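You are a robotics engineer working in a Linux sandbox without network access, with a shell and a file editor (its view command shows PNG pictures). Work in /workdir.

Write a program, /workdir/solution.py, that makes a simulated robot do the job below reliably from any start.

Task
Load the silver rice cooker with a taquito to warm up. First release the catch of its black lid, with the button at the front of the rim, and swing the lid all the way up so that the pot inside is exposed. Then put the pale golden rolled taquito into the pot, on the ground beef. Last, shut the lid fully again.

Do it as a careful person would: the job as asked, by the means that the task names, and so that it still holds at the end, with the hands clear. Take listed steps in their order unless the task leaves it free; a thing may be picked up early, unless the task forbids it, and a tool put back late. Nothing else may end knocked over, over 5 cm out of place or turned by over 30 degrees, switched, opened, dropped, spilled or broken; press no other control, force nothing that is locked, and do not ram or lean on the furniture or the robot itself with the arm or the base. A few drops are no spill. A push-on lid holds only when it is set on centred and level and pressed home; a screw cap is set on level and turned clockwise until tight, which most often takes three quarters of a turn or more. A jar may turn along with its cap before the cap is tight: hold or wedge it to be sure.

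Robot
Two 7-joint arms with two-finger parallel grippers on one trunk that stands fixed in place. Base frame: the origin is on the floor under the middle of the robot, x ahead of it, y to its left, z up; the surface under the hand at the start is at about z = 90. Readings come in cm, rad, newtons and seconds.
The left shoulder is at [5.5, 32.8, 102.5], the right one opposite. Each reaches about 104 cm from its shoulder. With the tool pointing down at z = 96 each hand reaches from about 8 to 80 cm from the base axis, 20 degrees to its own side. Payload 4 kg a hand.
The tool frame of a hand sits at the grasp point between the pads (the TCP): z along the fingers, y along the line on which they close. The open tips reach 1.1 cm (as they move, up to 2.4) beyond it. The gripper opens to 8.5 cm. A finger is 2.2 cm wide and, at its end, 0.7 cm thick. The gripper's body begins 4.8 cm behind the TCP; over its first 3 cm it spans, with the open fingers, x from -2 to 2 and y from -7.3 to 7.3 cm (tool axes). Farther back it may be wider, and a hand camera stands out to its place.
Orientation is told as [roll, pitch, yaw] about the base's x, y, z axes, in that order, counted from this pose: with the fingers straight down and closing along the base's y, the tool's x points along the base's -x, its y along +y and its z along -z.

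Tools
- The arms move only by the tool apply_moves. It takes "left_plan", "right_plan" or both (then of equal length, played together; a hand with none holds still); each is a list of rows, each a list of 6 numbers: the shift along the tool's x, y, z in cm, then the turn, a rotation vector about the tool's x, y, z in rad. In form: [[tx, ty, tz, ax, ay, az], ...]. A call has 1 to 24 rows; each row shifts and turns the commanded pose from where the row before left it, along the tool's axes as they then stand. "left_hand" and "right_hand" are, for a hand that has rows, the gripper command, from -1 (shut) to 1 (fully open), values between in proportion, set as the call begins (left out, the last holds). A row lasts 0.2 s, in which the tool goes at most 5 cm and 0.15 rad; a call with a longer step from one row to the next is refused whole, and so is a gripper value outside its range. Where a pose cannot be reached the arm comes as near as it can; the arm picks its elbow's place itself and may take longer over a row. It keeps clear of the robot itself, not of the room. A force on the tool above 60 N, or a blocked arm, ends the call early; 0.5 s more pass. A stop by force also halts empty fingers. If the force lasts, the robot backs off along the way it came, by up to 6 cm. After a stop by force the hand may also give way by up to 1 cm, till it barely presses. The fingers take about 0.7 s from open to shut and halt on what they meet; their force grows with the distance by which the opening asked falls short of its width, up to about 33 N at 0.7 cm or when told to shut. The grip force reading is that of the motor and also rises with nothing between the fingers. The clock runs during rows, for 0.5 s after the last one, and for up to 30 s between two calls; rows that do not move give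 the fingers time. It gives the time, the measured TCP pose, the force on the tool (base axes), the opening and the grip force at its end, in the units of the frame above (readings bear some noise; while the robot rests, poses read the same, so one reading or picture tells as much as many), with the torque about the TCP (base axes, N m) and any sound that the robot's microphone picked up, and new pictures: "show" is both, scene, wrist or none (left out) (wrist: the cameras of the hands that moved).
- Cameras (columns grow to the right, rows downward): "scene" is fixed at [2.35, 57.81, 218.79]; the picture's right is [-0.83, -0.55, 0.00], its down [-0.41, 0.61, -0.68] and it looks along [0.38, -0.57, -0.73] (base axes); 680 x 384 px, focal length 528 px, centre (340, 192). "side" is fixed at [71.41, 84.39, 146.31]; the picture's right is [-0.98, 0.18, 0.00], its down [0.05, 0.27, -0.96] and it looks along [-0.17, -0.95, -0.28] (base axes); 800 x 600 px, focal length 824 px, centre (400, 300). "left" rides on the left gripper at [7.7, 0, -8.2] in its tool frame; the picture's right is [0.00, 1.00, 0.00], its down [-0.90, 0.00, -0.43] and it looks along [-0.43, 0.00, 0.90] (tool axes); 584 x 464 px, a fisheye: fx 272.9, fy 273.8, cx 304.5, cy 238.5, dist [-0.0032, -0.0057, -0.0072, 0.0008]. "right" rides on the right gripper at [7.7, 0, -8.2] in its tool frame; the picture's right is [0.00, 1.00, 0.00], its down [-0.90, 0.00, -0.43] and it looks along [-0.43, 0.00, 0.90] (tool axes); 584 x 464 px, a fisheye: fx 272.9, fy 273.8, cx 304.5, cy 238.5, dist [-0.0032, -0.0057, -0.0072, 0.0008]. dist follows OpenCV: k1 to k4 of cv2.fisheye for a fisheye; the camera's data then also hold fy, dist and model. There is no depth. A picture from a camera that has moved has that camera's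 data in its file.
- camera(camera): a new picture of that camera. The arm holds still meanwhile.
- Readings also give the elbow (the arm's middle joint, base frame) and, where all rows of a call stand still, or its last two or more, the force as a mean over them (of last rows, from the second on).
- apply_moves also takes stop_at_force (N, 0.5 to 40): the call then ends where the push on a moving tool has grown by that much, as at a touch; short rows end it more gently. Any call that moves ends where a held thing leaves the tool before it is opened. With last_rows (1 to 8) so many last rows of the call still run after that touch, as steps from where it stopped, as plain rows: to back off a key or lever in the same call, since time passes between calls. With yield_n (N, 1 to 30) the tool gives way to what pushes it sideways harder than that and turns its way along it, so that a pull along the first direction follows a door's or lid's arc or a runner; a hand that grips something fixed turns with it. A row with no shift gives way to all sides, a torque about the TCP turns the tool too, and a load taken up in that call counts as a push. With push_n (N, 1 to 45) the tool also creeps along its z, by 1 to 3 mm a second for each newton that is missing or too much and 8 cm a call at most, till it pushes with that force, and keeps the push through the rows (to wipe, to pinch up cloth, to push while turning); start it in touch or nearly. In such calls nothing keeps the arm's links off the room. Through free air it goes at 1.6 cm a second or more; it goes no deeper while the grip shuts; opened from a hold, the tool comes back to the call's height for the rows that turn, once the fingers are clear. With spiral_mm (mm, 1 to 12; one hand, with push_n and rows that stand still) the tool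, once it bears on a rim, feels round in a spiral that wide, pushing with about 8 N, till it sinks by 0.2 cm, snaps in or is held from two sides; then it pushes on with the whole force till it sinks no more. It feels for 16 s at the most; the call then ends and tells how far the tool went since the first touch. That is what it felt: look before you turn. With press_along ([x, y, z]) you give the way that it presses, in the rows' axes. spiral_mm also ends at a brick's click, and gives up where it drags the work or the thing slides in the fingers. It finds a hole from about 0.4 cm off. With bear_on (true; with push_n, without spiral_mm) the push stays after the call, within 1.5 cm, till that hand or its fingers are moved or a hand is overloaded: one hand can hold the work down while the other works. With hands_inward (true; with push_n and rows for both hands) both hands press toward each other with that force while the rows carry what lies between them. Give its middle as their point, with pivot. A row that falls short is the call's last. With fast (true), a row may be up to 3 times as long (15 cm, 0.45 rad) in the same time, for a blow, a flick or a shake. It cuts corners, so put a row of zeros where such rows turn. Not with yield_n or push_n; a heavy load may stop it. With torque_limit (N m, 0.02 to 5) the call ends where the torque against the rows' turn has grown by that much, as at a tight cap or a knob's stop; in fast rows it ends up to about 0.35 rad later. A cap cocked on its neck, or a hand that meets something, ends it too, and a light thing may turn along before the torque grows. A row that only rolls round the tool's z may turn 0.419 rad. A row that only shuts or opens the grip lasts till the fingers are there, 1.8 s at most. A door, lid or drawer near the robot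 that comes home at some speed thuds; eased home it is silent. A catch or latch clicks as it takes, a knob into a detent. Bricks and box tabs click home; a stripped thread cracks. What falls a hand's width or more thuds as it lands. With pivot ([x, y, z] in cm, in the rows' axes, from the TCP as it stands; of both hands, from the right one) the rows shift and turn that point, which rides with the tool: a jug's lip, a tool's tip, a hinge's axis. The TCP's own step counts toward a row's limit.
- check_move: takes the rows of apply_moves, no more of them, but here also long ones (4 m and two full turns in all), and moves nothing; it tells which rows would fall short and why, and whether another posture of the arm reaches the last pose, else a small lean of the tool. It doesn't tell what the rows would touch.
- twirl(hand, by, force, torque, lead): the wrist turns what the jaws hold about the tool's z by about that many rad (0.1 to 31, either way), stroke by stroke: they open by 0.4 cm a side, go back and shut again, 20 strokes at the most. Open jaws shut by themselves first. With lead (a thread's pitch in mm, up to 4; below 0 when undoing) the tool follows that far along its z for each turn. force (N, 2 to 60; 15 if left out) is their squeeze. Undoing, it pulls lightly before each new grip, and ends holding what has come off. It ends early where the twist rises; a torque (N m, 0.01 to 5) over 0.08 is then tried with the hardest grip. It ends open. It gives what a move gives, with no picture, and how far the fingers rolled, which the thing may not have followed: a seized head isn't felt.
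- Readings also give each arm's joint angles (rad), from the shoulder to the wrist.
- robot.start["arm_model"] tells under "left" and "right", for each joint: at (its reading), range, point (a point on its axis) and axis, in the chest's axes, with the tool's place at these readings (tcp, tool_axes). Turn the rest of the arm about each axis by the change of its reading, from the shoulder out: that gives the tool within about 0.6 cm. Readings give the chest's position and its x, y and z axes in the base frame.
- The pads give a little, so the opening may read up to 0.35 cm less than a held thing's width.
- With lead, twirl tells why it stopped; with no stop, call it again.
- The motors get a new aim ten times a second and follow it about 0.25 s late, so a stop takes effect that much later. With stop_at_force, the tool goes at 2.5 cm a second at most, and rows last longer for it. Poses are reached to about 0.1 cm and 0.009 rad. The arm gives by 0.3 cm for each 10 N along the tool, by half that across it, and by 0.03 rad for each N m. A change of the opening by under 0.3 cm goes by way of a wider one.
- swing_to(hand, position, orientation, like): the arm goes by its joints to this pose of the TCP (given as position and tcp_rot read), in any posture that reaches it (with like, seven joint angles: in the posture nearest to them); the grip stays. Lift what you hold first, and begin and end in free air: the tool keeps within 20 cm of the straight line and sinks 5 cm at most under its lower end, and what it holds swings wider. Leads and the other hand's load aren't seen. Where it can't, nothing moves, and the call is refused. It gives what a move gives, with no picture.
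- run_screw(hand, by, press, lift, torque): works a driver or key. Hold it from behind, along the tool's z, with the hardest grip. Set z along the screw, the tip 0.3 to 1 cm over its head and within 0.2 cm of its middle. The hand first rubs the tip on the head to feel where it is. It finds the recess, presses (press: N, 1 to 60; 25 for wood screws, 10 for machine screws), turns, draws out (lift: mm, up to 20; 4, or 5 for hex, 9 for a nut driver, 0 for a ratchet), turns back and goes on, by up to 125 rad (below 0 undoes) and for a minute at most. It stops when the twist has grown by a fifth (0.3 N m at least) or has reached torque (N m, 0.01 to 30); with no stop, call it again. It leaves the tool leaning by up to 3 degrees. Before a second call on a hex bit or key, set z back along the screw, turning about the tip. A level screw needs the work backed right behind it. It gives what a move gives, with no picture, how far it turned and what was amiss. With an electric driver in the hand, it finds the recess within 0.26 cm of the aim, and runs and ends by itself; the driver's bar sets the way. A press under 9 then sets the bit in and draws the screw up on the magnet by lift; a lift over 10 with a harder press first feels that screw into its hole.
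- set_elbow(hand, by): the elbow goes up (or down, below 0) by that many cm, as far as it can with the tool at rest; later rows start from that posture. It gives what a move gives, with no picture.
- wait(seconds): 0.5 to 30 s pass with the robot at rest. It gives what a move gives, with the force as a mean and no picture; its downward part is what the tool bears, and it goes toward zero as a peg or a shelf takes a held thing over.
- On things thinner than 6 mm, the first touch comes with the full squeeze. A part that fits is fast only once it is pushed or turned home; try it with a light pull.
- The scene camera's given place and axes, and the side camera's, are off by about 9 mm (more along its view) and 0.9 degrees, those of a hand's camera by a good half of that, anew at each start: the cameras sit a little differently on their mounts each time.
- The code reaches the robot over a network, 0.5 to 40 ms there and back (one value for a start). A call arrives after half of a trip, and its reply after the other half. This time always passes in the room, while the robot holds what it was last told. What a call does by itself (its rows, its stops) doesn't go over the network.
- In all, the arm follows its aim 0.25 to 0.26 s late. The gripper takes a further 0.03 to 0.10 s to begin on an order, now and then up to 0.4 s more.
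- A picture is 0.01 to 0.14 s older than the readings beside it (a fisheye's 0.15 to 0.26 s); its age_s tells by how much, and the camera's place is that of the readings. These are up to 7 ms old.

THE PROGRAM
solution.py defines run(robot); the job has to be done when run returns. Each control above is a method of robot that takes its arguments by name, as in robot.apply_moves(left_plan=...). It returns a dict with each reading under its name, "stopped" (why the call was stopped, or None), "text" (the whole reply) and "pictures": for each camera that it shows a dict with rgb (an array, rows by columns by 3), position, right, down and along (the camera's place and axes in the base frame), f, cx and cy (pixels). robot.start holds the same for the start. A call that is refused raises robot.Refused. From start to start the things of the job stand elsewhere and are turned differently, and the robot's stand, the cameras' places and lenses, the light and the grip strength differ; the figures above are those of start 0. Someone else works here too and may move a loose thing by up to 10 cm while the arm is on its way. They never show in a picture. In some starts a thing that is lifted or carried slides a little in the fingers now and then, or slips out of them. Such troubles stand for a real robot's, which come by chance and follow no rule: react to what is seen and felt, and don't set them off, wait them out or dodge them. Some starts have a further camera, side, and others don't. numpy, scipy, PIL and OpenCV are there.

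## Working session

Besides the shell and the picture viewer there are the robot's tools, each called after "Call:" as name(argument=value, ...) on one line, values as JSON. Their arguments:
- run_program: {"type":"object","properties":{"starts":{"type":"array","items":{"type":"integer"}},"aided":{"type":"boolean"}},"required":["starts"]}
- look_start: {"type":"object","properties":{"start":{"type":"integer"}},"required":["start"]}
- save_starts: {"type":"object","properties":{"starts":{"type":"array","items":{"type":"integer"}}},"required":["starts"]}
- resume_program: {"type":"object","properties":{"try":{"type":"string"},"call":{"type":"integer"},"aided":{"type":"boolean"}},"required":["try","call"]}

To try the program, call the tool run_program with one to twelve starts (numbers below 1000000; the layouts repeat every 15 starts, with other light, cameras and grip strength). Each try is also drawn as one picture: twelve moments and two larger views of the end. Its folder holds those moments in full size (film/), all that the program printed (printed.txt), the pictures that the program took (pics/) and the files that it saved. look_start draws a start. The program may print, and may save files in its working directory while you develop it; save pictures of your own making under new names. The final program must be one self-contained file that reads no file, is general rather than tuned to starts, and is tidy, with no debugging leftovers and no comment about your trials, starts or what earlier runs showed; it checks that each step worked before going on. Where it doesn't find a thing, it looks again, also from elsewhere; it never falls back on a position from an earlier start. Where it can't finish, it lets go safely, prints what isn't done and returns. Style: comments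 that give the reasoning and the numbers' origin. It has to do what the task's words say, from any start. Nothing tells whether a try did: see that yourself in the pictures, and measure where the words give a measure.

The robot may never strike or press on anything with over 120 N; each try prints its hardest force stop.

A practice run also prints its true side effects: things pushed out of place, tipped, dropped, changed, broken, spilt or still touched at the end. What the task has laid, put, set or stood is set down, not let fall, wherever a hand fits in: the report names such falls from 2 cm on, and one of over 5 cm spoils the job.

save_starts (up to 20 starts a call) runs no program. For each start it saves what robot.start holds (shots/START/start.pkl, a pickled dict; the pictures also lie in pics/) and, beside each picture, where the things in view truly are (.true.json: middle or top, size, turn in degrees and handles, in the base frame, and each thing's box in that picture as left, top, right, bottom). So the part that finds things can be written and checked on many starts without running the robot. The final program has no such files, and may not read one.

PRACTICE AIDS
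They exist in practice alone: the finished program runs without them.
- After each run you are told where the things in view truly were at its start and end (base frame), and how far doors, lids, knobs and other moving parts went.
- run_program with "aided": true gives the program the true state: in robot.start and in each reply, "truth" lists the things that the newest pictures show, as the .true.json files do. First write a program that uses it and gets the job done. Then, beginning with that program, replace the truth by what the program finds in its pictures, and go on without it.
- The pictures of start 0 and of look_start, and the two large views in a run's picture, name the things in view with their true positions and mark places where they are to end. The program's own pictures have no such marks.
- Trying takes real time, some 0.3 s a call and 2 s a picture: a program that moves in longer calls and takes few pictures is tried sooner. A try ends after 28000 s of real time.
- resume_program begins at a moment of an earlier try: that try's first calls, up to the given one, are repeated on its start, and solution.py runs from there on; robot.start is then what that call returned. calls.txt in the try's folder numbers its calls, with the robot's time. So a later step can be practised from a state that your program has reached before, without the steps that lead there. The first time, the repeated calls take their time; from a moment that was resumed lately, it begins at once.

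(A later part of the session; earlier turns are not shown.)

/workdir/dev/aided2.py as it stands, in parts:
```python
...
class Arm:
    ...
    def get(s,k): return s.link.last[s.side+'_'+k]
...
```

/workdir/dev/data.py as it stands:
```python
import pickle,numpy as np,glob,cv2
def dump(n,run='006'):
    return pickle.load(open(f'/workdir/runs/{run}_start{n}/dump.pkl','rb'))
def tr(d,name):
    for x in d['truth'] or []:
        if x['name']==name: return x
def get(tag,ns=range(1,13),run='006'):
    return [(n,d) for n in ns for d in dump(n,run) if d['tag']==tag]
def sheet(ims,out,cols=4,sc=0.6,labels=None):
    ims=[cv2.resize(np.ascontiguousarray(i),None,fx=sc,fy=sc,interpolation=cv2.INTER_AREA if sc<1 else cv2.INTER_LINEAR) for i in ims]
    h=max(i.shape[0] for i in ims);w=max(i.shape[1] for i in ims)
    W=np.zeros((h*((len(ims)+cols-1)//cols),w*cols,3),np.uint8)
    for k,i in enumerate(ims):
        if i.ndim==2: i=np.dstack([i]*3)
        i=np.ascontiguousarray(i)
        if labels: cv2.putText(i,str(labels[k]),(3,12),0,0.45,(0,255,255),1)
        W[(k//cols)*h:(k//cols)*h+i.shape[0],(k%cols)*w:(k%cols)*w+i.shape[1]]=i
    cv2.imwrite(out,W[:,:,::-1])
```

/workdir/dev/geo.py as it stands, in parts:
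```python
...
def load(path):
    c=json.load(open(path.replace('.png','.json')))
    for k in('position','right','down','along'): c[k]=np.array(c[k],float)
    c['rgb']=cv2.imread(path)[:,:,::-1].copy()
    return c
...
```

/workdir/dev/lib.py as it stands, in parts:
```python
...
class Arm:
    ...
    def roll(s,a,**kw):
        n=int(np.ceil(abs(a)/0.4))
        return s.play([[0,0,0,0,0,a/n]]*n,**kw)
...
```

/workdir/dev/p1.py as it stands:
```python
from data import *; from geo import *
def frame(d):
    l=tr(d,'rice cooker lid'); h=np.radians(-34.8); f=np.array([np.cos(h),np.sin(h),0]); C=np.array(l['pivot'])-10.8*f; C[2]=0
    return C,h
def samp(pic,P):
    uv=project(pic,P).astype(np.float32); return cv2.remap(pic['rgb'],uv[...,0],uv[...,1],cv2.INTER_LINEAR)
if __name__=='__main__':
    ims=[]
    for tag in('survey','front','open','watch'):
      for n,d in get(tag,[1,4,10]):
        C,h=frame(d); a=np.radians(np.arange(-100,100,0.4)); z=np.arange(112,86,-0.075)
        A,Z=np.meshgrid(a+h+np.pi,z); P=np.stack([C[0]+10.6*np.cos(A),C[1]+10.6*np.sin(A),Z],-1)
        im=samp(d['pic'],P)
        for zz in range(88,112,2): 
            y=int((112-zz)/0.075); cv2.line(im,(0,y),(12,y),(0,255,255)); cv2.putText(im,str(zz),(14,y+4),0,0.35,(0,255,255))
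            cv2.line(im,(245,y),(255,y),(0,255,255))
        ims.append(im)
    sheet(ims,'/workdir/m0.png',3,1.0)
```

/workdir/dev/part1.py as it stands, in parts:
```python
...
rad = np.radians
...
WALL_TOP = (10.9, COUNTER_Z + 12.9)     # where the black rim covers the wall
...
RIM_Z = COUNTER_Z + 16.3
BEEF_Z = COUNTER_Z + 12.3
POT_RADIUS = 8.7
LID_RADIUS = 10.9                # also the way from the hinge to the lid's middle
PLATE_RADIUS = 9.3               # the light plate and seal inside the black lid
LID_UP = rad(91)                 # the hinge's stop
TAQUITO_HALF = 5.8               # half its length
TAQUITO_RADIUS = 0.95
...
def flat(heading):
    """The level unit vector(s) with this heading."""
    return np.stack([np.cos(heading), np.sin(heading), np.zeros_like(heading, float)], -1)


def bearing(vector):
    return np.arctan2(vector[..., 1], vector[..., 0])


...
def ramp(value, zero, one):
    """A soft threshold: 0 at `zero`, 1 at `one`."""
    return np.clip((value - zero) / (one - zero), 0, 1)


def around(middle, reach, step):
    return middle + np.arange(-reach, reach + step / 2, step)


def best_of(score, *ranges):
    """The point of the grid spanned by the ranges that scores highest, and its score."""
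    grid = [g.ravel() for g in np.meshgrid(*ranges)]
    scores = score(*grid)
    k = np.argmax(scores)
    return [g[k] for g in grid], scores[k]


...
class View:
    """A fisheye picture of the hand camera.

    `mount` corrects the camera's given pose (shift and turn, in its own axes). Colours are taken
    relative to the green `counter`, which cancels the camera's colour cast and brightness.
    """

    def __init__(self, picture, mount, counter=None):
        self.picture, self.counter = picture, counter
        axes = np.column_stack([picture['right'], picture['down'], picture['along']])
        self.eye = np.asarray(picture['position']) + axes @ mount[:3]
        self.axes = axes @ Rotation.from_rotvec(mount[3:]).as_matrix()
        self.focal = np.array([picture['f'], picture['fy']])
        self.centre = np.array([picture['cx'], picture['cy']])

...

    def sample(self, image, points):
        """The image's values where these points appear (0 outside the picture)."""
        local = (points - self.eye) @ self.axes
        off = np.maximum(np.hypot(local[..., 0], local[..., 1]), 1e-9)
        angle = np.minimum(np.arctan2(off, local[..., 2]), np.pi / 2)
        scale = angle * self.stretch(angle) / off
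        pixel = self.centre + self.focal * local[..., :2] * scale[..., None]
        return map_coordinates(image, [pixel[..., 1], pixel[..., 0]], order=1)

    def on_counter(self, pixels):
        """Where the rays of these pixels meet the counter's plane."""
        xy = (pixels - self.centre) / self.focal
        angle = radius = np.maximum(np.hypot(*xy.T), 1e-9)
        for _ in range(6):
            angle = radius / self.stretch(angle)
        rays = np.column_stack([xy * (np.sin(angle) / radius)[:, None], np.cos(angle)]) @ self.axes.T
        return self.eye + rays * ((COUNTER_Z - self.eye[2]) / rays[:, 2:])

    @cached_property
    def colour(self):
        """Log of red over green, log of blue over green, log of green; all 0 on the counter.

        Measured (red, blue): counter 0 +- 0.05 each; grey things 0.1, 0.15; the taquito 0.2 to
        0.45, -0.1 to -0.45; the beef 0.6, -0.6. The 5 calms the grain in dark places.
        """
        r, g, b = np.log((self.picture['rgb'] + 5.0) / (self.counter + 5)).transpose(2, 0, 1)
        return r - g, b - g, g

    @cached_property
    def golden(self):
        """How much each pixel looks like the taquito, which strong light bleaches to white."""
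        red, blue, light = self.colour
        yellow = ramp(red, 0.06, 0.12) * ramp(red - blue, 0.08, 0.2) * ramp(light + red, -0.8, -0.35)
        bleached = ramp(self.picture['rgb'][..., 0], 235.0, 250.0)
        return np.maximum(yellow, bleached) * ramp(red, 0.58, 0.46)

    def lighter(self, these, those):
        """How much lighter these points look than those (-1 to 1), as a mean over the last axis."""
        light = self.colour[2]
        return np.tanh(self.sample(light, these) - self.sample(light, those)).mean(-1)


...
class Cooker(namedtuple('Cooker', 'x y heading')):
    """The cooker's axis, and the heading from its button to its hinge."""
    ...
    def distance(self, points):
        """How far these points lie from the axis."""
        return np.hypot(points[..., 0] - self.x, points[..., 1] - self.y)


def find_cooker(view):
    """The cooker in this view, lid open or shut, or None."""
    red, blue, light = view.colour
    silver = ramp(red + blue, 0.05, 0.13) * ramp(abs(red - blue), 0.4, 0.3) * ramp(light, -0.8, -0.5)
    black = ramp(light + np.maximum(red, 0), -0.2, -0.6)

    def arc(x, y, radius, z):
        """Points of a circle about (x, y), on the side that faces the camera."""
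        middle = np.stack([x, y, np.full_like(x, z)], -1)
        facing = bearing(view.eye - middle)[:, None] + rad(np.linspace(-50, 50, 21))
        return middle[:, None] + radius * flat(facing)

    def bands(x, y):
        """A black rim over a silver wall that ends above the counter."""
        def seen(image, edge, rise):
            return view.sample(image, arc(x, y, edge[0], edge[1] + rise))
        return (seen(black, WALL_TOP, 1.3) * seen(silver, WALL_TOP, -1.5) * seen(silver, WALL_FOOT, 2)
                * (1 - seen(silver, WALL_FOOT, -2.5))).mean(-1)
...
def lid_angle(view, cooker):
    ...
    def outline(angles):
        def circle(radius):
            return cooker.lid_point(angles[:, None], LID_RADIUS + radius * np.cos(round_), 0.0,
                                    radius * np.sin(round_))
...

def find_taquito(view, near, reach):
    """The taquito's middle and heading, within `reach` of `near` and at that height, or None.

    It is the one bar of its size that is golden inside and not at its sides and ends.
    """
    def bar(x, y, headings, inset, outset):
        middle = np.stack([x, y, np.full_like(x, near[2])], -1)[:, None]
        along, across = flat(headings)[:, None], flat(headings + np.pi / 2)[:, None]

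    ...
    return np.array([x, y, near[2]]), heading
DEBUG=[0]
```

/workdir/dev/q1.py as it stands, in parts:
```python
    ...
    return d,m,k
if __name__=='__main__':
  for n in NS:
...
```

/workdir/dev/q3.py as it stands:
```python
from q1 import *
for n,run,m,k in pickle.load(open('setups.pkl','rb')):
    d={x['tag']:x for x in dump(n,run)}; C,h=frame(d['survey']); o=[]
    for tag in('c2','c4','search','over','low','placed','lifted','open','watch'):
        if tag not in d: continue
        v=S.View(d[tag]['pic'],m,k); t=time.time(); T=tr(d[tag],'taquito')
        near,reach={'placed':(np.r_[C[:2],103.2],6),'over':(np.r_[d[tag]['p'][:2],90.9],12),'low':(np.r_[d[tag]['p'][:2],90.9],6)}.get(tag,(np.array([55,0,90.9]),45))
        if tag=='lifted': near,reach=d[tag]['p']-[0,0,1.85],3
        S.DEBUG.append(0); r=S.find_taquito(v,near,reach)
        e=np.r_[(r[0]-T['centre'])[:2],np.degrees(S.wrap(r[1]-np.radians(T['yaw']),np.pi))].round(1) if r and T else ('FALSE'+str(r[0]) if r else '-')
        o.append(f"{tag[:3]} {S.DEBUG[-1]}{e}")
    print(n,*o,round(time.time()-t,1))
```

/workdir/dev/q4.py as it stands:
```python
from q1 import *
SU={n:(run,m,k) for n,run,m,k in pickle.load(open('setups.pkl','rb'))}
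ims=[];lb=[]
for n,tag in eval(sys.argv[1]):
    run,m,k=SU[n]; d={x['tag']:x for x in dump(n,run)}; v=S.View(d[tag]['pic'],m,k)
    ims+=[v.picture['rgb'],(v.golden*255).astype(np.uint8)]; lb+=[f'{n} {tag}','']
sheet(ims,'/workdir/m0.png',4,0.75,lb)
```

View /workdir/m0.png

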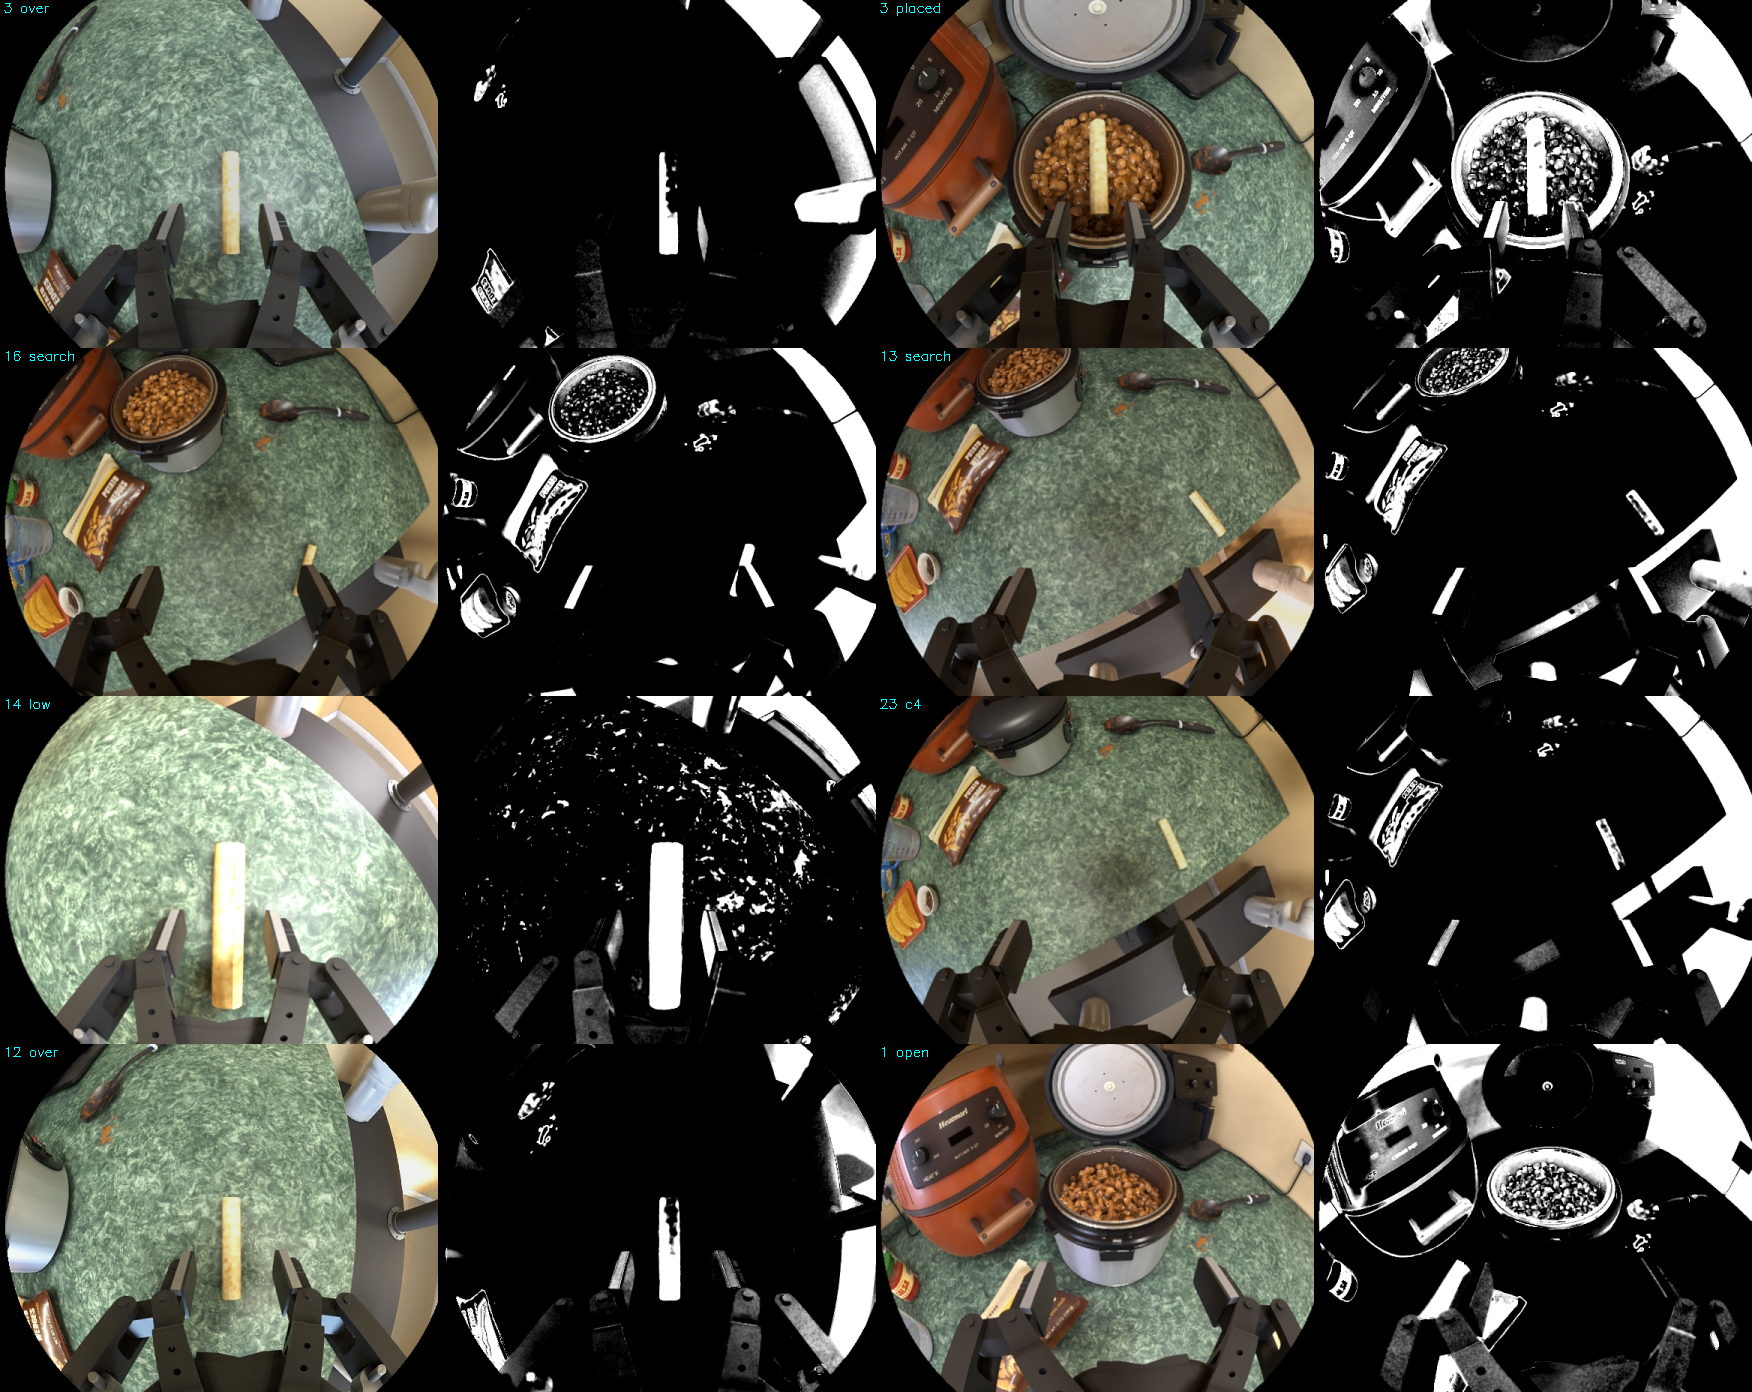

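```bash
cd /workdir/dev; python - <<'E'
s=open('part1.py').read()
s=s.replace('''    def __init__(self, picture, mount, counter=None):
        self.picture, self.counter = picture, counter
''','''    def __init__(self, picture, mount, counter=None, fingers=()):
        self.picture, self.counter, self.fingers = picture, counter, fingers
''')
s=s.replace('''    relative to the green `counter`, which cancels the camera's colour cast and brightness.
''','''    relative to the green `counter`, which cancels the camera's colour cast and brightness.
    `fingers` holds the corners of a box round each fingertip.
''')
s=s.replace('''    def sample(self, image, points):
        """The image's values where these points appear (0 outside the picture)."""
        local =''','''    def pixels(self, points):
        local =''')
s=s.replace('''        pixel = self.centre + self.focal * local[..., :2] * scale[..., None]
        return map_coordinates(image, [pixel[..., 1], pixel[..., 0]], order=1)
''','''        return self.centre + self.focal * local[..., :2] * scale[..., None]

    def sample(self, image, points):
        """The image's values where these points appear (0 outside the picture)."""
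        pixels = self.pixels(points)
        return map_coordinates(image, [pixels[..., 1], pixels[..., 0]], order=1)
''')
a=s.index('    @cached_property\n    def golden'); b=s.index('    def lighter')
s=s[:a]+'''    @cached_property
    def golden(self):
        """How much each pixel looks like the taquito: warmer than the counter, paler than the beef.

        Strong light bleaches it to white, so the light grey finger pads pass too and are blanked.
        """
        red, _, light = self.colour
        golden = ramp(red, 0.04, 0.11) * ramp(red, 0.58, 0.48) * ramp(light + red, -0.7, -0.35)
        for corners in self.fingers:
            cv2.fillConvexPoly(golden, cv2.convexHull(np.int32(self.pixels(corners))), 0)
        return golden

'''+s[b:]
a=s.index('def find_taquito'); b=s.index('DEBUG=[0]')
s=s[:a]+'''def find_taquito(view, near, reach, on_beef=False):
    """The taquito's middle and heading, within `reach` of `near` and at that height, or None.

    It is a golden bar of the right length with bare counter (or darker beef) all round it.
    """
    red, _, light = view.colour
    if on_beef:
        golden = view.golden * ramp(light, -0.6, -0.1)
        ground = 1 - golden
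    else:
        golden = view.golden
        ground = ramp(red, 0.12, 0.06) * ramp(light, -1.5, -1.1)

    def patch(middle, heading, along, across):
        along, across = (g.reshape(-1, 1) for g in np.meshgrid(along, across))
        return (middle[..., None, :] + along * flat(heading)[..., None, :]
                + across * flat(heading + np.pi / 2)[..., None, :])

    spots = patch(np.asarray(near, float), 0.0, around(0, reach, 0.6), around(0, reach, 0.6))
    spots = spots[view.sample(golden, spots) > 0.5]
    if not len(spots):
        return None

    def likeness(k, headings):
        def share(image, along, across):
            return view.sample(image, patch(spots[k], headings, along, across)).mean(-1)
        # Seen at a slant, the roll's outline is up to 1.3 cm larger than the roll. A side or an
        # end that touches something else only halves the score.
        spine, side, end = np.linspace(-5.2, 5.2, 11), TAQUITO_RADIUS + 1.4, TAQUITO_HALF + 2
        borders = [share(ground, spine, s * side) for s in (-1, 1)]
        borders += [share(ground, s * end, [-0.6, 0, 0.6]) for s in (-1, 1)]
        return ramp(share(golden, spine, 0), 0.5, 1) * np.prod(0.5 + 0.5 * np.array(borders), 0)

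    (k, heading), score = best_of(likeness, np.arange(len(spots)), rad(np.arange(0, 180, 6)))
    if DEBUG: DEBUG.append(round(score, 2))
    if score < 0.35:
        return None
    middle = spots[k]
    for _ in range(3):               # settle on the centroid and the long axis of the golden patch
        points = patch(middle, heading, around(0, TAQUITO_HALF + 1.5, 0.1), around(0, 1.8, 0.1))
        weights = view.sample(golden, points) ** 2
        middle = weights @ points / weights.sum()
        axis = np.linalg.eigh(np.cov(points[:, :2].T, aweights=weights))[1][:, -1]
        heading = bearing(axis)
    return middle, heading
'''+s[b:]
s=s.replace('PLATE_RADIUS = 9.3 ','PLATE_RADIUS = 9.35').replace("LID_RADIUS + radius * np.cos(round_), 0.0,","LID_RADIUS + radius * np.cos(round_), 0.3,")
open('part1.py','w').write(s)
s=open('q1.py').read()
s=s.replace("if __name__","""def view(x,m,k):
    w=x['opening']/2
    F=[x['p']+np.array([(a,s*(w+b),c) for a in(-1.3,1.3) for b in(-.15,1.0) for c in(-3,2.5)])@x['R'].T for s in(-1,1)]
    return S.View(x['pic'],m,k,F)
if __name__""")
open('q1.py','w').write(s)
s=open('q3.py').read().replace("S.View(d[tag]['pic'],m,k)","view(d[tag],m,k)").replace("S.find_taquito(v,near,reach)","S.find_taquito(v,near,reach,tag=='placed')").replace("'lifted','open','watch'","'open','watch','survey','shut2'")
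open('q3.py','w').write(s)
s=open('q4.py').read().replace("S.View(d[tag]['pic'],m,k)","view(d[tag],m,k)"); open('q4.py','w').write(s)
E
python q3.py
```

```text
1 sea 0.73[ 25.9 -35.8 -66.5] ove 1.0[-0.9 -1.1  0.8] low 0.96[-1.3 -0.7  0.1] pla 0.88[ 0.  -1.7  2.3] ope 0.52[ 25.7 -38.6 -67.8] wat 0.56[-16.  -46.6 -82.1] sur 0.4[ 37.3  40.4 -20.3] 0.4
2 sea 1.0[-0.5  0.4  0. ] ove 1.0[-0.3  0.4 -0.1] low 0.99[-0.2  0.4 -0.1] pla 0.92[0.4 0.1 1.2] ope 0.33- wat 0.44[ 2.1  7.1 13.5] sur 0.95[-0.4  0.   0.7] 0.5
3 sea 1.0[-0.1  0.4  0.1] ove 1.0[ 0.1 -0.2  1. ] low 0.55[ 0.4 -0.1  0.3] pla 0.8[ 1.3 -0.2  3. ] ope 0.86[ 15.  -52.2  -4.5] wat 0.78[-14.3 -41.8 -85. ] sur 1.0[ 1.6 -0.1 -0.7] 0.6
4 sea 1.0[-1.  -0.2 -0.3] ove 1.0[-1.  -0.1 -0.7] low 1.0[-1.2 -0.  -0.3] pla 0.85[ 0.2 -0.5  1.8] ope 0.43[ 25.7 -44.4 -87.8] wat 0.39[3.  6.2 7. ] sur 0.58[ 39.5  30.7 -42.5] 0.5
5 sea 1.0[ 0.1  0.3 -0.2] ove 1.0[ 0.1  0.1 -0.3] low 0.76[ 0.2  0.  -0.8] pla 0.88[ 0.8 -0.5  2. ] ope 0.46[ 23.2 -41.   47.8] wat 0.55[-14.7 -42.3 -81.9] sur 0.5[ 40.    9.7 -15.4] 0.5
6 sea 1.0[-0.7  0.7 -0.9] ove 1.0[ 0.3  0.3 -0.9] low 0.82[ 0.4  0.3 -0.7] pla 0.94[0.6 0.  0.2] ope 0.66[ 11.6 -49.2 -52.7] wat 0.64[-14.8 -40.7 -82.9] sur 1.0[ 0.7  0.3 -0.8] 0.4
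7 sea 1.0[-0.6 -0.2 -1.9] ove 1.0[-0.5 -0.8 -0.4] low 0.85[-0.4 -0.8 -0.7] pla 0.95[ 0.4 -0.1  1. ] ope 0.52[ 27.3   0.  -59.7] wat 0.46[-0.9  8.4 39.1] sur 1.0[-0.3  0.4 -0. ] 0.4
8 sea 1.0[-0.9 -0.1  0.5] ove 0.99[-0.8  0.   0.5] low 1.0[-1.  -0.2  0.5] pla 0.96[0.  0.1 2.7] ope 0.38[ 25.4 -27.5  72.2] wat 0.51[2.9 7.1 4.9] sur 1.0[-0.5 -0.2  0.1] 0.5
9 sea 0.83[ 29.9 -31.1 -40. ] ove 1.0[-0.5 -0.4 -0.4] low 0.55[-0.5 -0.4 -0.3] pla 0.92[ 0.5 -0.9  1.8] ope 0.68[ 30.4 -32.1 -42.5] wat 0.62[-15.3 -45.  -83.2] sur 0.68[ 30.7 -32.  -41.5] 0.4
10 sea 1.0[-0.5 -0.7 -1.8] ove 0.91[ 0.3 -0.6 -1. ] low 0.75[-0.1 -0.8 -2. ] pla 0.94[ 0.7 -0.9  1.2] ope 0.57[ 12.4 -47.8  44.5] wat 0.5[-1.3  7.1 36.8] sur 0.62[ 1.8 -0.3 -1.8] 0.4
11 sea 1.0[-0.2 -0.1 -0.4] ove 0.96[-0.1  0.  -0.4] low 0.96[-0.4 -0.1 -0.5] pla 0.91[ 0.6 -0.5  1.8] ope 0.5[30.7 11.9 18.7] wat 0.51[-1.4  7.2 46.4] sur 0.47[31.8 11.9 20.5] 0.5
12 sea 0.97[-0.1 -0.3 -0. ] ove 0.99[-0.5  0.1  1.8] low 0.81[-0.4  0.1  1.1] pla 0.84[ 0.6 -0.7  2.5] ope 0.91[ 19.9 -44.6 -33.5] wat 0.49[ 4.7  5.2 -3.7] sur 0.84[ 20.6 -44.3 -32.8] 0.5
13 c2 0.96[ 0.  -0.4  0.4] c4 1.0[-0.  -0.3  0.7] sea 1.0[-0.1 -0.3  0.5] ove 0.99[-0.7 -0.6 -2. ] low 0.92[-0.2 -0.3 -0.1] pla 0.98[ 0.5 -0.6  0.5] ope 0.44[ 45.1  27.1 -17.4] wat 0.44[-0.8  7.8 39.6] sur 1.0[-0.1 -0.3  1. ] shu 0.46[ 1.7  7.8 27.5] 0.3
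14 c2 0.95[ 0.2 -0.1 -0.1] c4 0.97[ 0.2 -0.1 -0.3] sea 0.98[ 0.2 -0.1 -0.4] ove 1.0[ 0.1 -0.  -0.2] low 0.97[ 0.2  0.1 -0.2] pla 0.92[ 0.6 -0.5  0.6] ope 0.64[ 0.3 -0.5 -9.2] wat 0.47[-0.9  7.6 41.1] sur 0.95[ 0.2  0.  -0.1] shu 0.45[ 1.5  8.  30.1] 0.3
16 c2 1.0[ 0.1 -0.2 -0.4] c4 1.0[ 0.6 -0.3 -3.2] sea 0.53[ 33.6   7.3 -33.3] ove 0.92[-0.  -0.  -0.3] low 0.72[-0.1 -0.   0. ] pla 0.97[ 0.5 -0.3  1.3] ope 0.54[40.8 16.1 57.9] wat 0.52[-2.3  7.6 49. ] sur 0.55[ 26.7 -34.5 -67.5] shu 0.52[-1.5  7.9 45.2] 0.4
18 c2 0.96[0.7 0.3 2.7] c4 1.0[ 0.4 -1.  -1.3] sea 0.98[ 0.6 -1.   1.8] ove 0.94[1.  0.4 1.9] low 0.66[ 0.1  0.1 -0.2] pla 0.96[ 0.7 -0.4  0.7] ope 0.56[ 30.6  -2.  -68.6] wat 0.5[-3.3  6.9 60.4] sur 1.0[1.1 0.3 2.5] shu 0.51[-1.2  7.9 44.8] 0.4
19 c2 1.0[ 0.3 -0.1 -0.5] c4 1.0[ 0.2  0.  -0.2] sea 1.0[ 0.2 -0.  -0.1] ove 1.0[ 0.1 -0.  -0. ] low 1.0[-0.   0.   0.1] pla 0.96[ 0.6 -0.3  1.3] ope 0.53[42.9  7.  30.2] wat 0.46[-1.8  7.6 50.1] sur 0.54[42.3  6.9 31.2] shu 0.51[ 0.4  8.  34.2] 0.4
23 c2 0.99[ 0.4  0.1 -0.4] c4 0.95[ 0.4  0.1 -0.5] sea 0.96[ 0.4  0.1 -0.5] ove 0.99[-0.3 -0.  -0.1] low 0.97[-0.1 -0.   0.2] pla 0.92[ 0.8 -0.5  1. ] ope 0.53[40.2 23.5 15.7] wat 0.48[-2.1  7.5 50.7] sur 1.0[ 0.3  0.1 -0.4] shu 0.55[-0.2  7.8 37.6] 0.3
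```

```bash
cd /workdir/dev; python q4.py "[(18,'over'),(13,'over'),(12,'open'),(1,'search'),(18,'c2'),(9,'low')]"
```

```text
(no output)
```

View /workdir/m0.png

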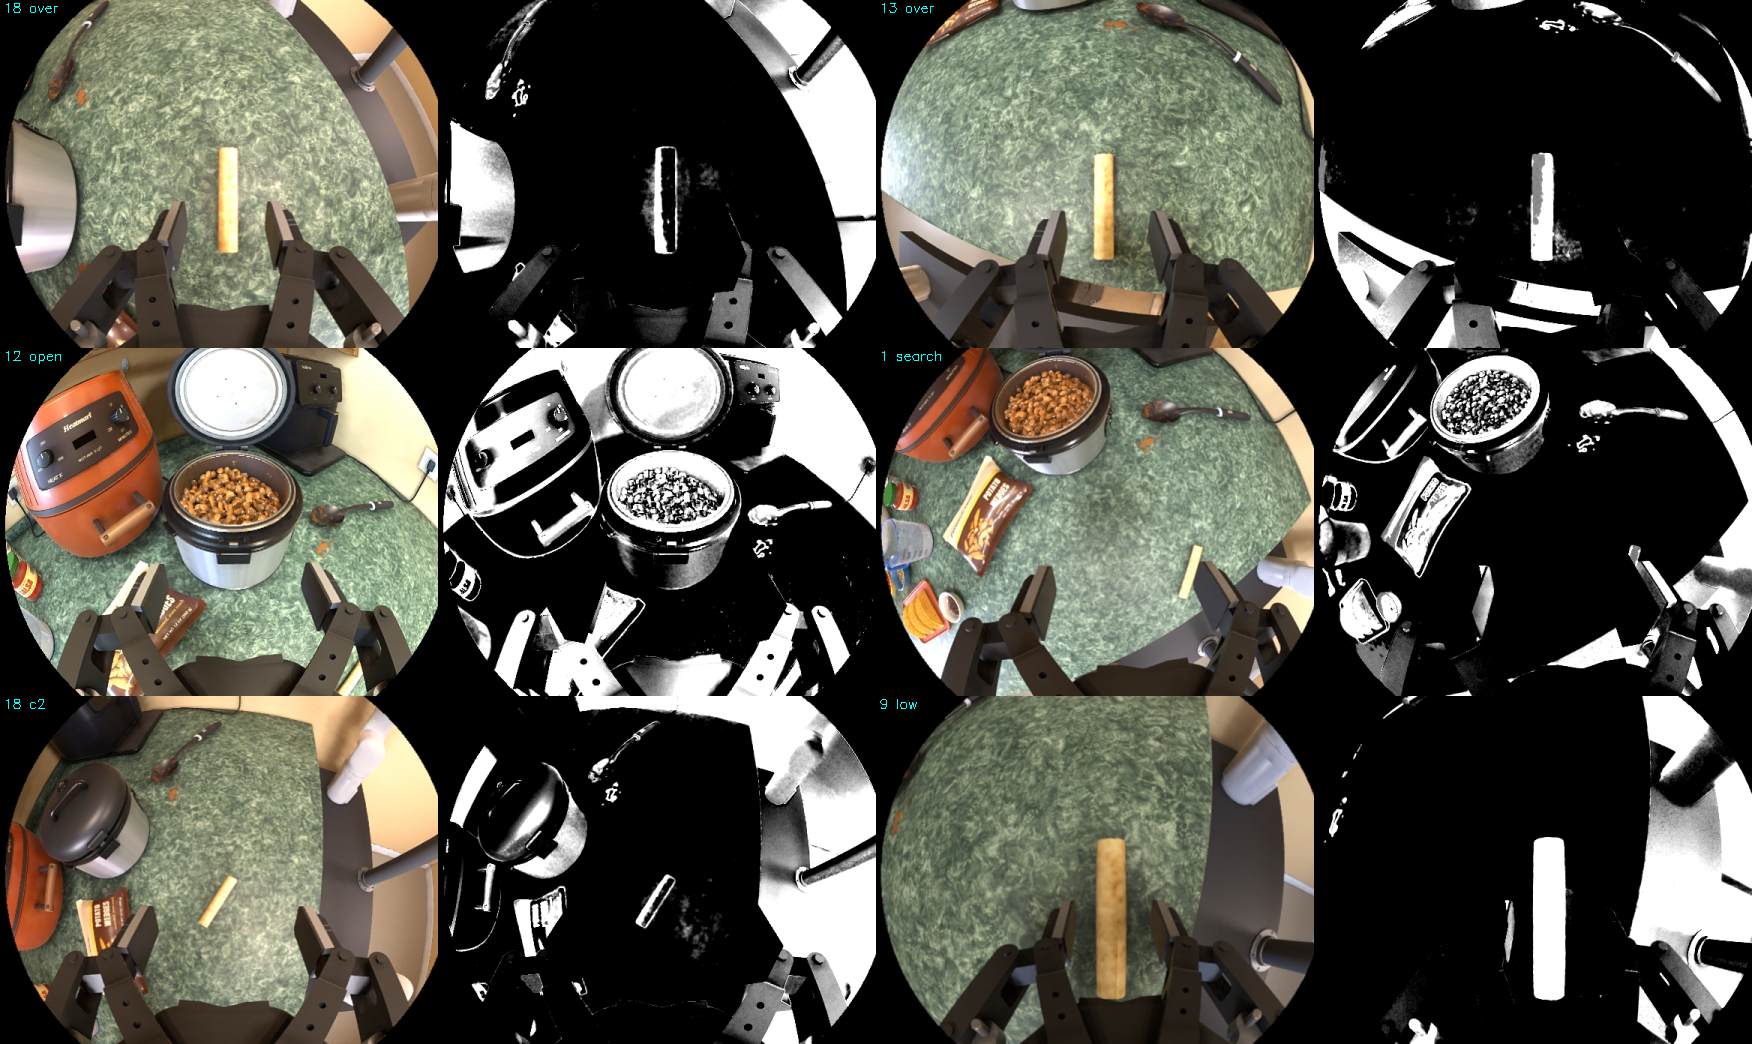

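```bash
cd /workdir/dev; python - <<'E'
s=open('part1.py').read()
s=s.replace('''        golden = ramp(red, 0.04, 0.11) * ramp(red, 0.58, 0.48) * ramp(light + red, -0.7, -0.35)
''','''        warm = ramp(red, 0.06, 0.12) * ramp(light + red, -0.7, -0.35)
        bleached = ramp(self.picture['rgb'][..., 0], 235.0, 250.0)
        golden = np.maximum(warm, bleached) * ramp(red, 0.58, 0.48)
''')
s=s.replace('''        return ramp(share(golden, spine, 0), 0.5, 1) * np.prod(0.5 + 0.5 * np.array(borders), 0)
''','''        brighter = share(bright, spine, 0) - share(bright, spine, [-side, side])
        return (ramp(share(golden, spine, 0), 0.5, 1) * ramp(brighter, 0.05, 0.2)
                * np.prod(0.5 + 0.5 * np.array(borders), 0))
''')
s=s.replace('''    red, _, light = view.colour
    if on_beef:
        golden = view.golden * ramp(light, -0.6, -0.1)
        ground = 1 - golden
    else:
        golden = view.golden
        ground = ramp(red, 0.12, 0.06) * ramp(light, -1.5, -1.1)
''','''    red, blue, light = view.colour
    if on_beef:
        golden = view.golden * ramp(light, -0.6, -0.1)
        ground, bright = 1 - golden, light
    else:
        golden = view.golden
        ground, bright = ramp(red + blue, 0.22, 0.12) * ramp(red, 0.14, 0.08) * ramp(light, -1.5, -1.1), light + red
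''')
s=s.replace("def find_taquito(view, near, reach, on_beef=False):","def find_taquito(view, cooker, near, reach):")
s=s.replace("    if on_beef:\n","    on_beef = near[2] > BEEF_Z\n    if on_beef:\n")
s=s.replace('''    spots = spots[view.sample(golden, spots) > 0.5]
''','''    if on_beef:
        spots = spots[cooker.distance(spots) < POT_RADIUS]
    else:                            # the cooker hides some spots, and its wall has light stripes
        sight = spots + np.linspace(0, 0.5, 20)[:, None, None] * (view.eye - spots)
        spots = spots[~((cooker.distance(sight) < WALL_TOP[0]) & (sight[..., 2] < RIM_Z)).any(0)]
    spots = spots[view.sample(golden, spots) > 0.5]
''')
open('part1.py','w').write(s)
s=open('q3.py').read().replace("S.find_taquito(v,near,reach,tag=='placed')","S.find_taquito(v,S.Cooker(C[0],C[1],h),near,reach)");open('q3.py','w').write(s)
E
python q3.py
```

```text
1 sea 0.82[ 36.6  40.4 -23.6] ove 1.0[-0.9 -1.1  0.8] low 1.0[-1.1 -1.   0.7] pla 0.88[ 0.  -1.7  2.3] ope 0.32- wat 0.4[ -0.2  21.7 -27.3] sur 0.42[ 37.2  40.4 -19.8] 0.6
2 sea 1.0[-0.5  0.4  0.1] ove 1.0[-0.4  0.3 -0.7] low 0.99[-0.2  0.4 -0.1] pla 0.92[0.4 0.1 1.2] ope 0.25- wat 0.37[  1.1  22.8 -28.1] sur 0.98[-0.3  0.   0.8] 0.6
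3 sea 1.0[-0.1  0.4 -0.1] ove 0.98[0.3 0.  1.5] low 0.56[0.6 0.2 0.6] pla 0.8[ 1.3 -0.2  3. ] ope 0.32- wat 0.38[  1.4  22.9 -29. ] sur 1.0[ 1.7  0.  -0.3] 0.7
4 sea 0.98[-0.9 -0.3 -0.6] ove 1.0[-1.2 -0.1 -1. ] low 1.0[-1.3 -0.  -0.3] pla 0.85[ 0.2 -0.5  1.8] ope 0.3- wat 0.42[  0.4  23.1 -30.4] sur 0.66[ 39.   31.9 -44.7] 0.7
5 sea 1.0[ 0.1  0.3 -0.1] ove 0.99[-0.1  0.  -0.5] low 0.73[ 0.1 -0.  -0.8] pla 0.88[ 0.8 -0.5  2. ] ope 0.34- wat 0.39[  1.2  22.7 -27.7] sur 0.39[ 35.5  33.8 -86.9] 0.7
6 sea 1.0[-0.7  0.7 -0.9] ove 1.0[ 0.3  0.3 -0.9] low 0.82[ 0.4  0.3 -0.6] pla 0.94[0.6 0.  0.2] ope 0.37[ 11.6 -49.2 -53.2] wat 0.43[  1.8  22.9 -26.6] sur 1.0[ 0.7  0.3 -0.8] 0.5
7 sea 1.0[-0.4  0.3 -0.8] ove 0.99[-0.5 -1.1 -1. ] low 0.87[-0.5 -1.  -1.2] pla 0.95[ 0.4 -0.1  1. ] ope 0.28- wat 0.4[  1.   23.5 -29.2] sur 1.0[-0.3  0.3 -0.2] 0.6
8 sea 1.0[-0.9 -0.1  0.4] ove 1.0[-0.9  0.   0.1] low 1.0[-1.1 -0.2  0.2] pla 0.96[0.  0.1 2.7] ope 0.3- wat 0.38[  0.8  23.3 -29.1] sur 1.0[-0.5 -0.3  0.2] 0.7
9 sea 0.5[ 38.4 -12.4 -45.6] ove 1.0[-0.5 -0.4 -0.4] low 0.55[-0.5 -0.3 -0.3] pla 0.92[ 0.5 -0.9  1.8] ope 0.32- wat 0.4[  1.1  22.  -26.5] sur 0.41[42.2 44.   2.1] 0.5
10 sea 1.0[-0.2 -0.5 -0.7] ove 0.97[ 0.5 -0.5 -0.2] low 0.78[ 0.4 -0.6 -0.3] pla 0.94[ 0.7 -0.9  1.2] ope 0.35[ 12.5 -47.5  44.8] wat 0.84[-53.6 -42.7 -57.8] sur 0.73[ 1.7 -0.3 -1.8] 0.7
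11 sea 1.0[-0.1 -0.1 -0.4] ove 1.0[ 0.   0.  -0.1] low 1.0[-0.3 -0.1 -0.4] pla 0.91[ 0.7 -0.5  1.7] ope 0.25- wat 0.66[  1.5  22.4 -24.7] sur 0.6[ 28.6  37.1 -60.6] 0.8
12 sea 1.0[-0.1 -0.4  0.2] ove 1.0[-0.5  0.3  1.7] low 0.79[-0.4  0.4  1.6] pla 0.84[ 0.6 -0.7  2.5] ope 0.37[ 28.3 -24.7 -28.6] wat 0.37[  0.5  22.2 -29.5] sur 0.47[36.4 22.6 23.7] 0.7
13 c2 1.0[ 0.  -0.4  0.6] c4 1.0[-0.1 -0.4  0.6] sea 1.0[-0.1 -0.4  0.5] ove 1.0[-0.1 -0.3 -0.3] low 0.96[-0.2 -0.3 -0.2] pla 0.98[ 0.5 -0.6  0.5] ope 0.38[ 4.8  3.6 57.2] wat 0.38[  0.9  22.7 -27.6] sur 0.99[ 0.  -0.3  1.2] shu 0.27- 0.3
14 c2 1.0[ 0.2 -0.1 -0.2] c4 1.0[ 0.2 -0.1 -0.4] sea 1.0[ 0.2 -0.1 -0.5] ove 1.0[ 0.1 -0.1 -0.2] low 1.0[ 0.1  0.1 -0.2] pla 0.93[ 0.6 -0.5  0.5] ope 0.58[ 0.3 -0.5 -8.8] wat 0.6[  1.1  22.7 -28.3] sur 1.0[ 0.2 -0.  -0.2] shu 0.22- 0.2
16 c2 1.0[ 0.1 -0.2 -0.4] c4 1.0[ 0.6 -0.3 -3.1] sea 0.4[ 38.4  41.7 -23.7] ove 0.96[ 0.  -0.1 -0.2] low 0.75[-0.1 -0.   0. ] pla 0.97[ 0.5 -0.3  1.3] ope 0.31- wat 0.38[  0.6  22.3 -40.3] sur 0.4[ 38.5  41.4 -23.6] shu 0.21- 0.3
18 c2 1.0[ 0.1 -0.   0.1] c4 1.0[ 0.1 -0.1  0.2] sea 1.0[ 0.1 -0.2  1.3] ove 1.0[-0.  0. -0.] low 0.82[-0.1  0.1  0. ] pla 0.96[ 0.7 -0.4  0.7] ope 0.44[ 14.9 -53.5  -4.7] wat 0.4[  1.4  22.6 -29.5] sur 1.0[ 0.1 -0.1 -0.4] shu 0.34- 0.3
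19 c2 1.0[ 0.2 -0.1 -0.4] c4 0.99[ 0.2  0.  -0.2] sea 0.98[ 0.2 -0.  -0.1] ove 1.0[ 0.1 -0.  -0. ] low 0.98[-0.   0.   0.1] pla 0.96[ 0.7 -0.3  1.2] ope 0.22- wat 0.39[  1.4  22.8 -25.9] sur 0.48[ 39.1  32.  -42.3] shu 0.27- 0.3
23 c2 1.0[0.3 0.  0.1] c4 0.98[ 0.4  0.1 -1.1] sea 0.96[ 0.5  0.2 -1. ] ove 1.0[-0.5 -0.  -0.5] low 0.97[-0.2 -0.  -0.1] pla 0.92[ 0.7 -0.4  1.2] ope 0.48[ 4.9  1.1 21.7] wat 0.4[  1.2  22.6 -29.5] sur 0.98[ 0.4  0.3 -0.4] shu 0.23- 0.3
```

```bash
cd /workdir/dev; python - <<'E'
s=open('part1.py').read()
s=s.replace('''        golden = view.golden
        ground, bright = ramp(red + blue, 0.22, 0.12) * ramp(red, 0.14, 0.08) * ramp(light, -1.5, -1.1), light + red
''','''        golden, bright = view.golden, light + red
        ground = ramp(np.hypot(red, 0.6 * blue), 0.15, 0.09) * ramp(light, -1.5, -1.1) * (1 - golden)
''')
s=s.replace('''        axis = np.linalg.eigh(np.cov(points[:, :2].T, aweights=weights))[1][:, -1]
        heading = bearing(axis)
''','''        spread, axes = np.linalg.eigh(np.cov(points[:, :2].T, aweights=weights))
        heading = bearing(axes[:, 1])
    if DEBUG: DEBUG.append((round(score,2),*np.sqrt(12*spread).round(1)))
''')
open('part1.py','w').write(s)
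E
cat > q5.py <<'E'
from q1 import *
good={};bad=[]
for n,run,m,k in pickle.load(open('setups.pkl','rb')):
    d={x['tag']:x for x in dump(n,run)}; C,h=frame(d['survey']); o=[]
    for tag in('c1','c2','c3','c4','search','over','low','placed','open','watch','survey','shut2','before','lifted'):
        if tag not in d: continue
        v=view(d[tag],m,k); T=tr(d[tag],'taquito')
        near,reach={'placed':(np.r_[C[:2],103.2],6),'over':(np.r_[d[tag]['p'][:2],90.9],12),'low':(np.r_[d[tag]['p'][:2],90.9],6)}.get(tag,(np.array([55,0,90.9]),45))
        S.DEBUG.append(0); r=S.find_taquito(v,S.Cooker(C[0],C[1],h),near,reach)
        if r and T and np.linalg.norm((r[0]-T['centre'])[:2])<2.5 and tag not in('lifted','before'): good.setdefault(tag,[]).append(S.DEBUG[-1])
        elif r and tag not in('lifted','before'): bad.append((n,tag,*(r[0]-C)[:2].round(),*S.DEBUG[-1]))
        elif tag in('c2','over','low','placed'): print('miss',n,tag,S.DEBUG[-1])
    for tag in('open','watch','front'):
        r=S.find_taquito(view(d[tag],m,k),S.Cooker(C[0],C[1],h),np.r_[C[:2],103.2],9)
        if r: print(n,tag,'pot',(r[0]-C)[:2].round(1),np.array(S.DEBUG[-1]),end='; ')
print()
for t,g in good.items(): print(t,len(g),np.min(g,0),np.max(g,0))
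for b in bad: print(*b)
E
python q5.py
```

```text
1 open pot [-5.4  2.4] [ 0.4  3.2 13.2]; 1 watch pot [-1.  -1.2] [ 0.8  3.1 13.4]; 2 watch pot [ 0.6 -0.5] [ 0.89  2.9  13.4 ]; 2 front pot [ 2.8 -2.7] [ 0.39  3.6  10.9 ]; 3 open pot [-4.9  2.5] [ 0.49  3.4  13.  ]; 3 watch pot [0.3 0. ] [ 0.71  3.4  13.7 ]; 4 open pot [-2.2 -0.3] [ 0.4  3.7 14.7]; 4 watch pot [-0.5 -0.8] [ 0.87  2.9  13.7 ]; 5 open pot [-5.4  2.4] [ 0.42  3.1  12.6 ]; 5 watch pot [ 0.  -0.1] [ 0.74  3.   13.7 ]; 5 front pot [ 2.4 -2.4] [ 0.37  3.5  10.6 ]; 6 open pot [-5.2  4. ] [ 0.38  2.9  13.  ]; 6 watch pot [-0.4  0.4] [ 0.86  2.8  13.3 ]; 6 front pot [-0.  -1.1] [ 0.36  3.6  10.6 ]; 7 watch pot [-0.   0.5] [ 0.79  2.9  13.2 ]; 8 open pot [-5.8  3.9] [ 0.38  2.9  13.3 ]; 8 watch pot [ 0.3 -0.1] [ 0.89  2.9  13.8 ]; 9 open pot [-4.5  3.5] [ 0.48  3.2  13.1 ]; 9 watch pot [ 0.3 -0.9] [ 0.73  3.1  14.2 ]; 9 front pot [ 0.2 -2.3] [ 0.36  3.6  11.1 ]; 10 watch pot [ 0.1 -0.8] [ 0.81  2.9  13.5 ]; 11 watch pot [ 0.7 -1.4] [ 0.82  3.1  13.9 ]; 12 open pot [-5.3  2.3] [ 0.48  3.4  13.2 ]; 12 watch pot [ 0.  -0.7] [ 0.74  3.2  13.6 ]; 12 front pot [ 1.5 -2.8] [ 0.38  3.5  10.  ]; 13 open pot [-4.2  2.2] [ 0.51  3.2  12.8 ]; 13 watch pot [ 0.6 -0.9] [ 0.82  2.9  14.1 ]; 13 front pot [ 0.7 -3.9] [0.38 3.5  9.4 ]; 14 open pot [-2.1 -1.4] [ 0.42  3.3  12.3 ]; 14 watch pot [ 0.7 -0.9] [ 0.88  3.1  14.  ]; 16 open pot [-4.9  1.4] [ 0.42  2.9  12.1 ]; 16 watch pot [ 0.7 -0.7] [ 0.91  2.7  14.1 ]; 16 front pot [ 1.1 -2.7] [0.41 3.5  9.8 ]; 18 open pot [-4.   2.4] [ 0.53  3.1  13.3 ]; 18 watch pot [ 0.6 -0.4] [ 0.92  2.7  13.7 ]; 19 open pot [-4.7  0.9] [ 0.38  3.1  11.7 ]; 19 watch pot [ 0.7 -0.6] [ 0.87  2.9  13.8 ]; 23 watch pot [ 1.  -0.9] [ 0.79  2.7  13.6 ]; 23 front pot [ 2.4 -3.3] [0.37 3.5  9.6 ]; 
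over 18 [ 0.87  2.   11.4 ] [ 1.   2.5 12.5]
low 18 [ 0.55  2.   11.6 ] [ 1.   2.4 13.2]
placed 18 [ 0.8  2.2 11.6] [ 0.98  2.8  13.1 ]
search 15 [ 0.87  2.3  11.3 ] [ 1.   2.8 12.2]
survey 10 [0.71 2.3  8.7 ] [ 1.   3.1 12.5]
c1 4 [0.41 2.4  9.8 ] [ 1.   3.3 12.7]
c2 6 [ 1.   2.3 11.6] [ 1.   3.1 12.2]
c3 6 [ 0.9  2.3 11.3] [ 1.   2.8 12.4]
c4 6 [ 0.9  2.3 11.1] [ 1.   2.7 12.8]
open 1 [ 0.57  3.1  12.3 ] [ 0.57  3.1  12.3 ]
1 search -7.0 -24.0 0.42 3.3 10.0
1 watch -0.0 22.0 0.37 3.5 13.5
1 survey 1.0 21.0 0.36 3.4 12.1
2 watch 0.0 23.0 0.36 3.4 13.1
3 watch 1.0 23.0 0.36 3.5 13.4
4 watch 0.0 23.0 0.38 3.5 13.3
4 survey 1.0 23.0 0.37 3.5 13.3
5 watch 1.0 23.0 0.37 3.5 13.6
5 survey -2.0 32.0 0.36 3.5 13.7
6 open -15.0 -41.0 0.36 2.6 11.8
6 watch 1.0 23.0 0.42 3.5 13.4
7 watch 1.0 24.0 0.37 3.5 13.7
8 watch 1.0 23.0 0.36 3.5 13.4
9 search -7.0 -25.0 0.5 3.2 10.1
9 watch 1.0 22.0 0.39 3.5 13.4
9 survey -3.0 32.0 0.41 3.4 13.6
10 open -15.0 -44.0 0.38 2.3 12.0
10 watch 0.0 22.0 0.36 3.5 12.7
11 watch 1.0 22.0 0.37 3.5 13.7
11 survey -2.0 34.0 0.38 3.4 13.6
12 open -7.0 -25.0 0.37 3.4 11.3
12 survey -6.0 -25.0 0.37 3.4 10.1
13 watch 1.0 23.0 0.37 3.5 13.6
14 watch 1.0 23.0 0.37 3.5 13.6
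16 c1 -3.0 34.0 0.35 3.4 13.6
16 search -3.0 33.0 0.38 3.3 13.7
16 watch 1.0 22.0 0.38 3.5 12.7
16 survey 2.0 23.0 0.37 3.4 13.3
18 open -15.0 -43.0 0.42 2.9 13.5
18 watch 1.0 23.0 0.38 3.5 13.5
19 watch 2.0 23.0 0.37 3.3 13.7
19 survey 2.0 23.0 0.37 3.5 13.4
23 open -36.0 -14.0 0.46 3.3 11.9
23 watch 1.0 23.0 0.37 3.5 13.4
```

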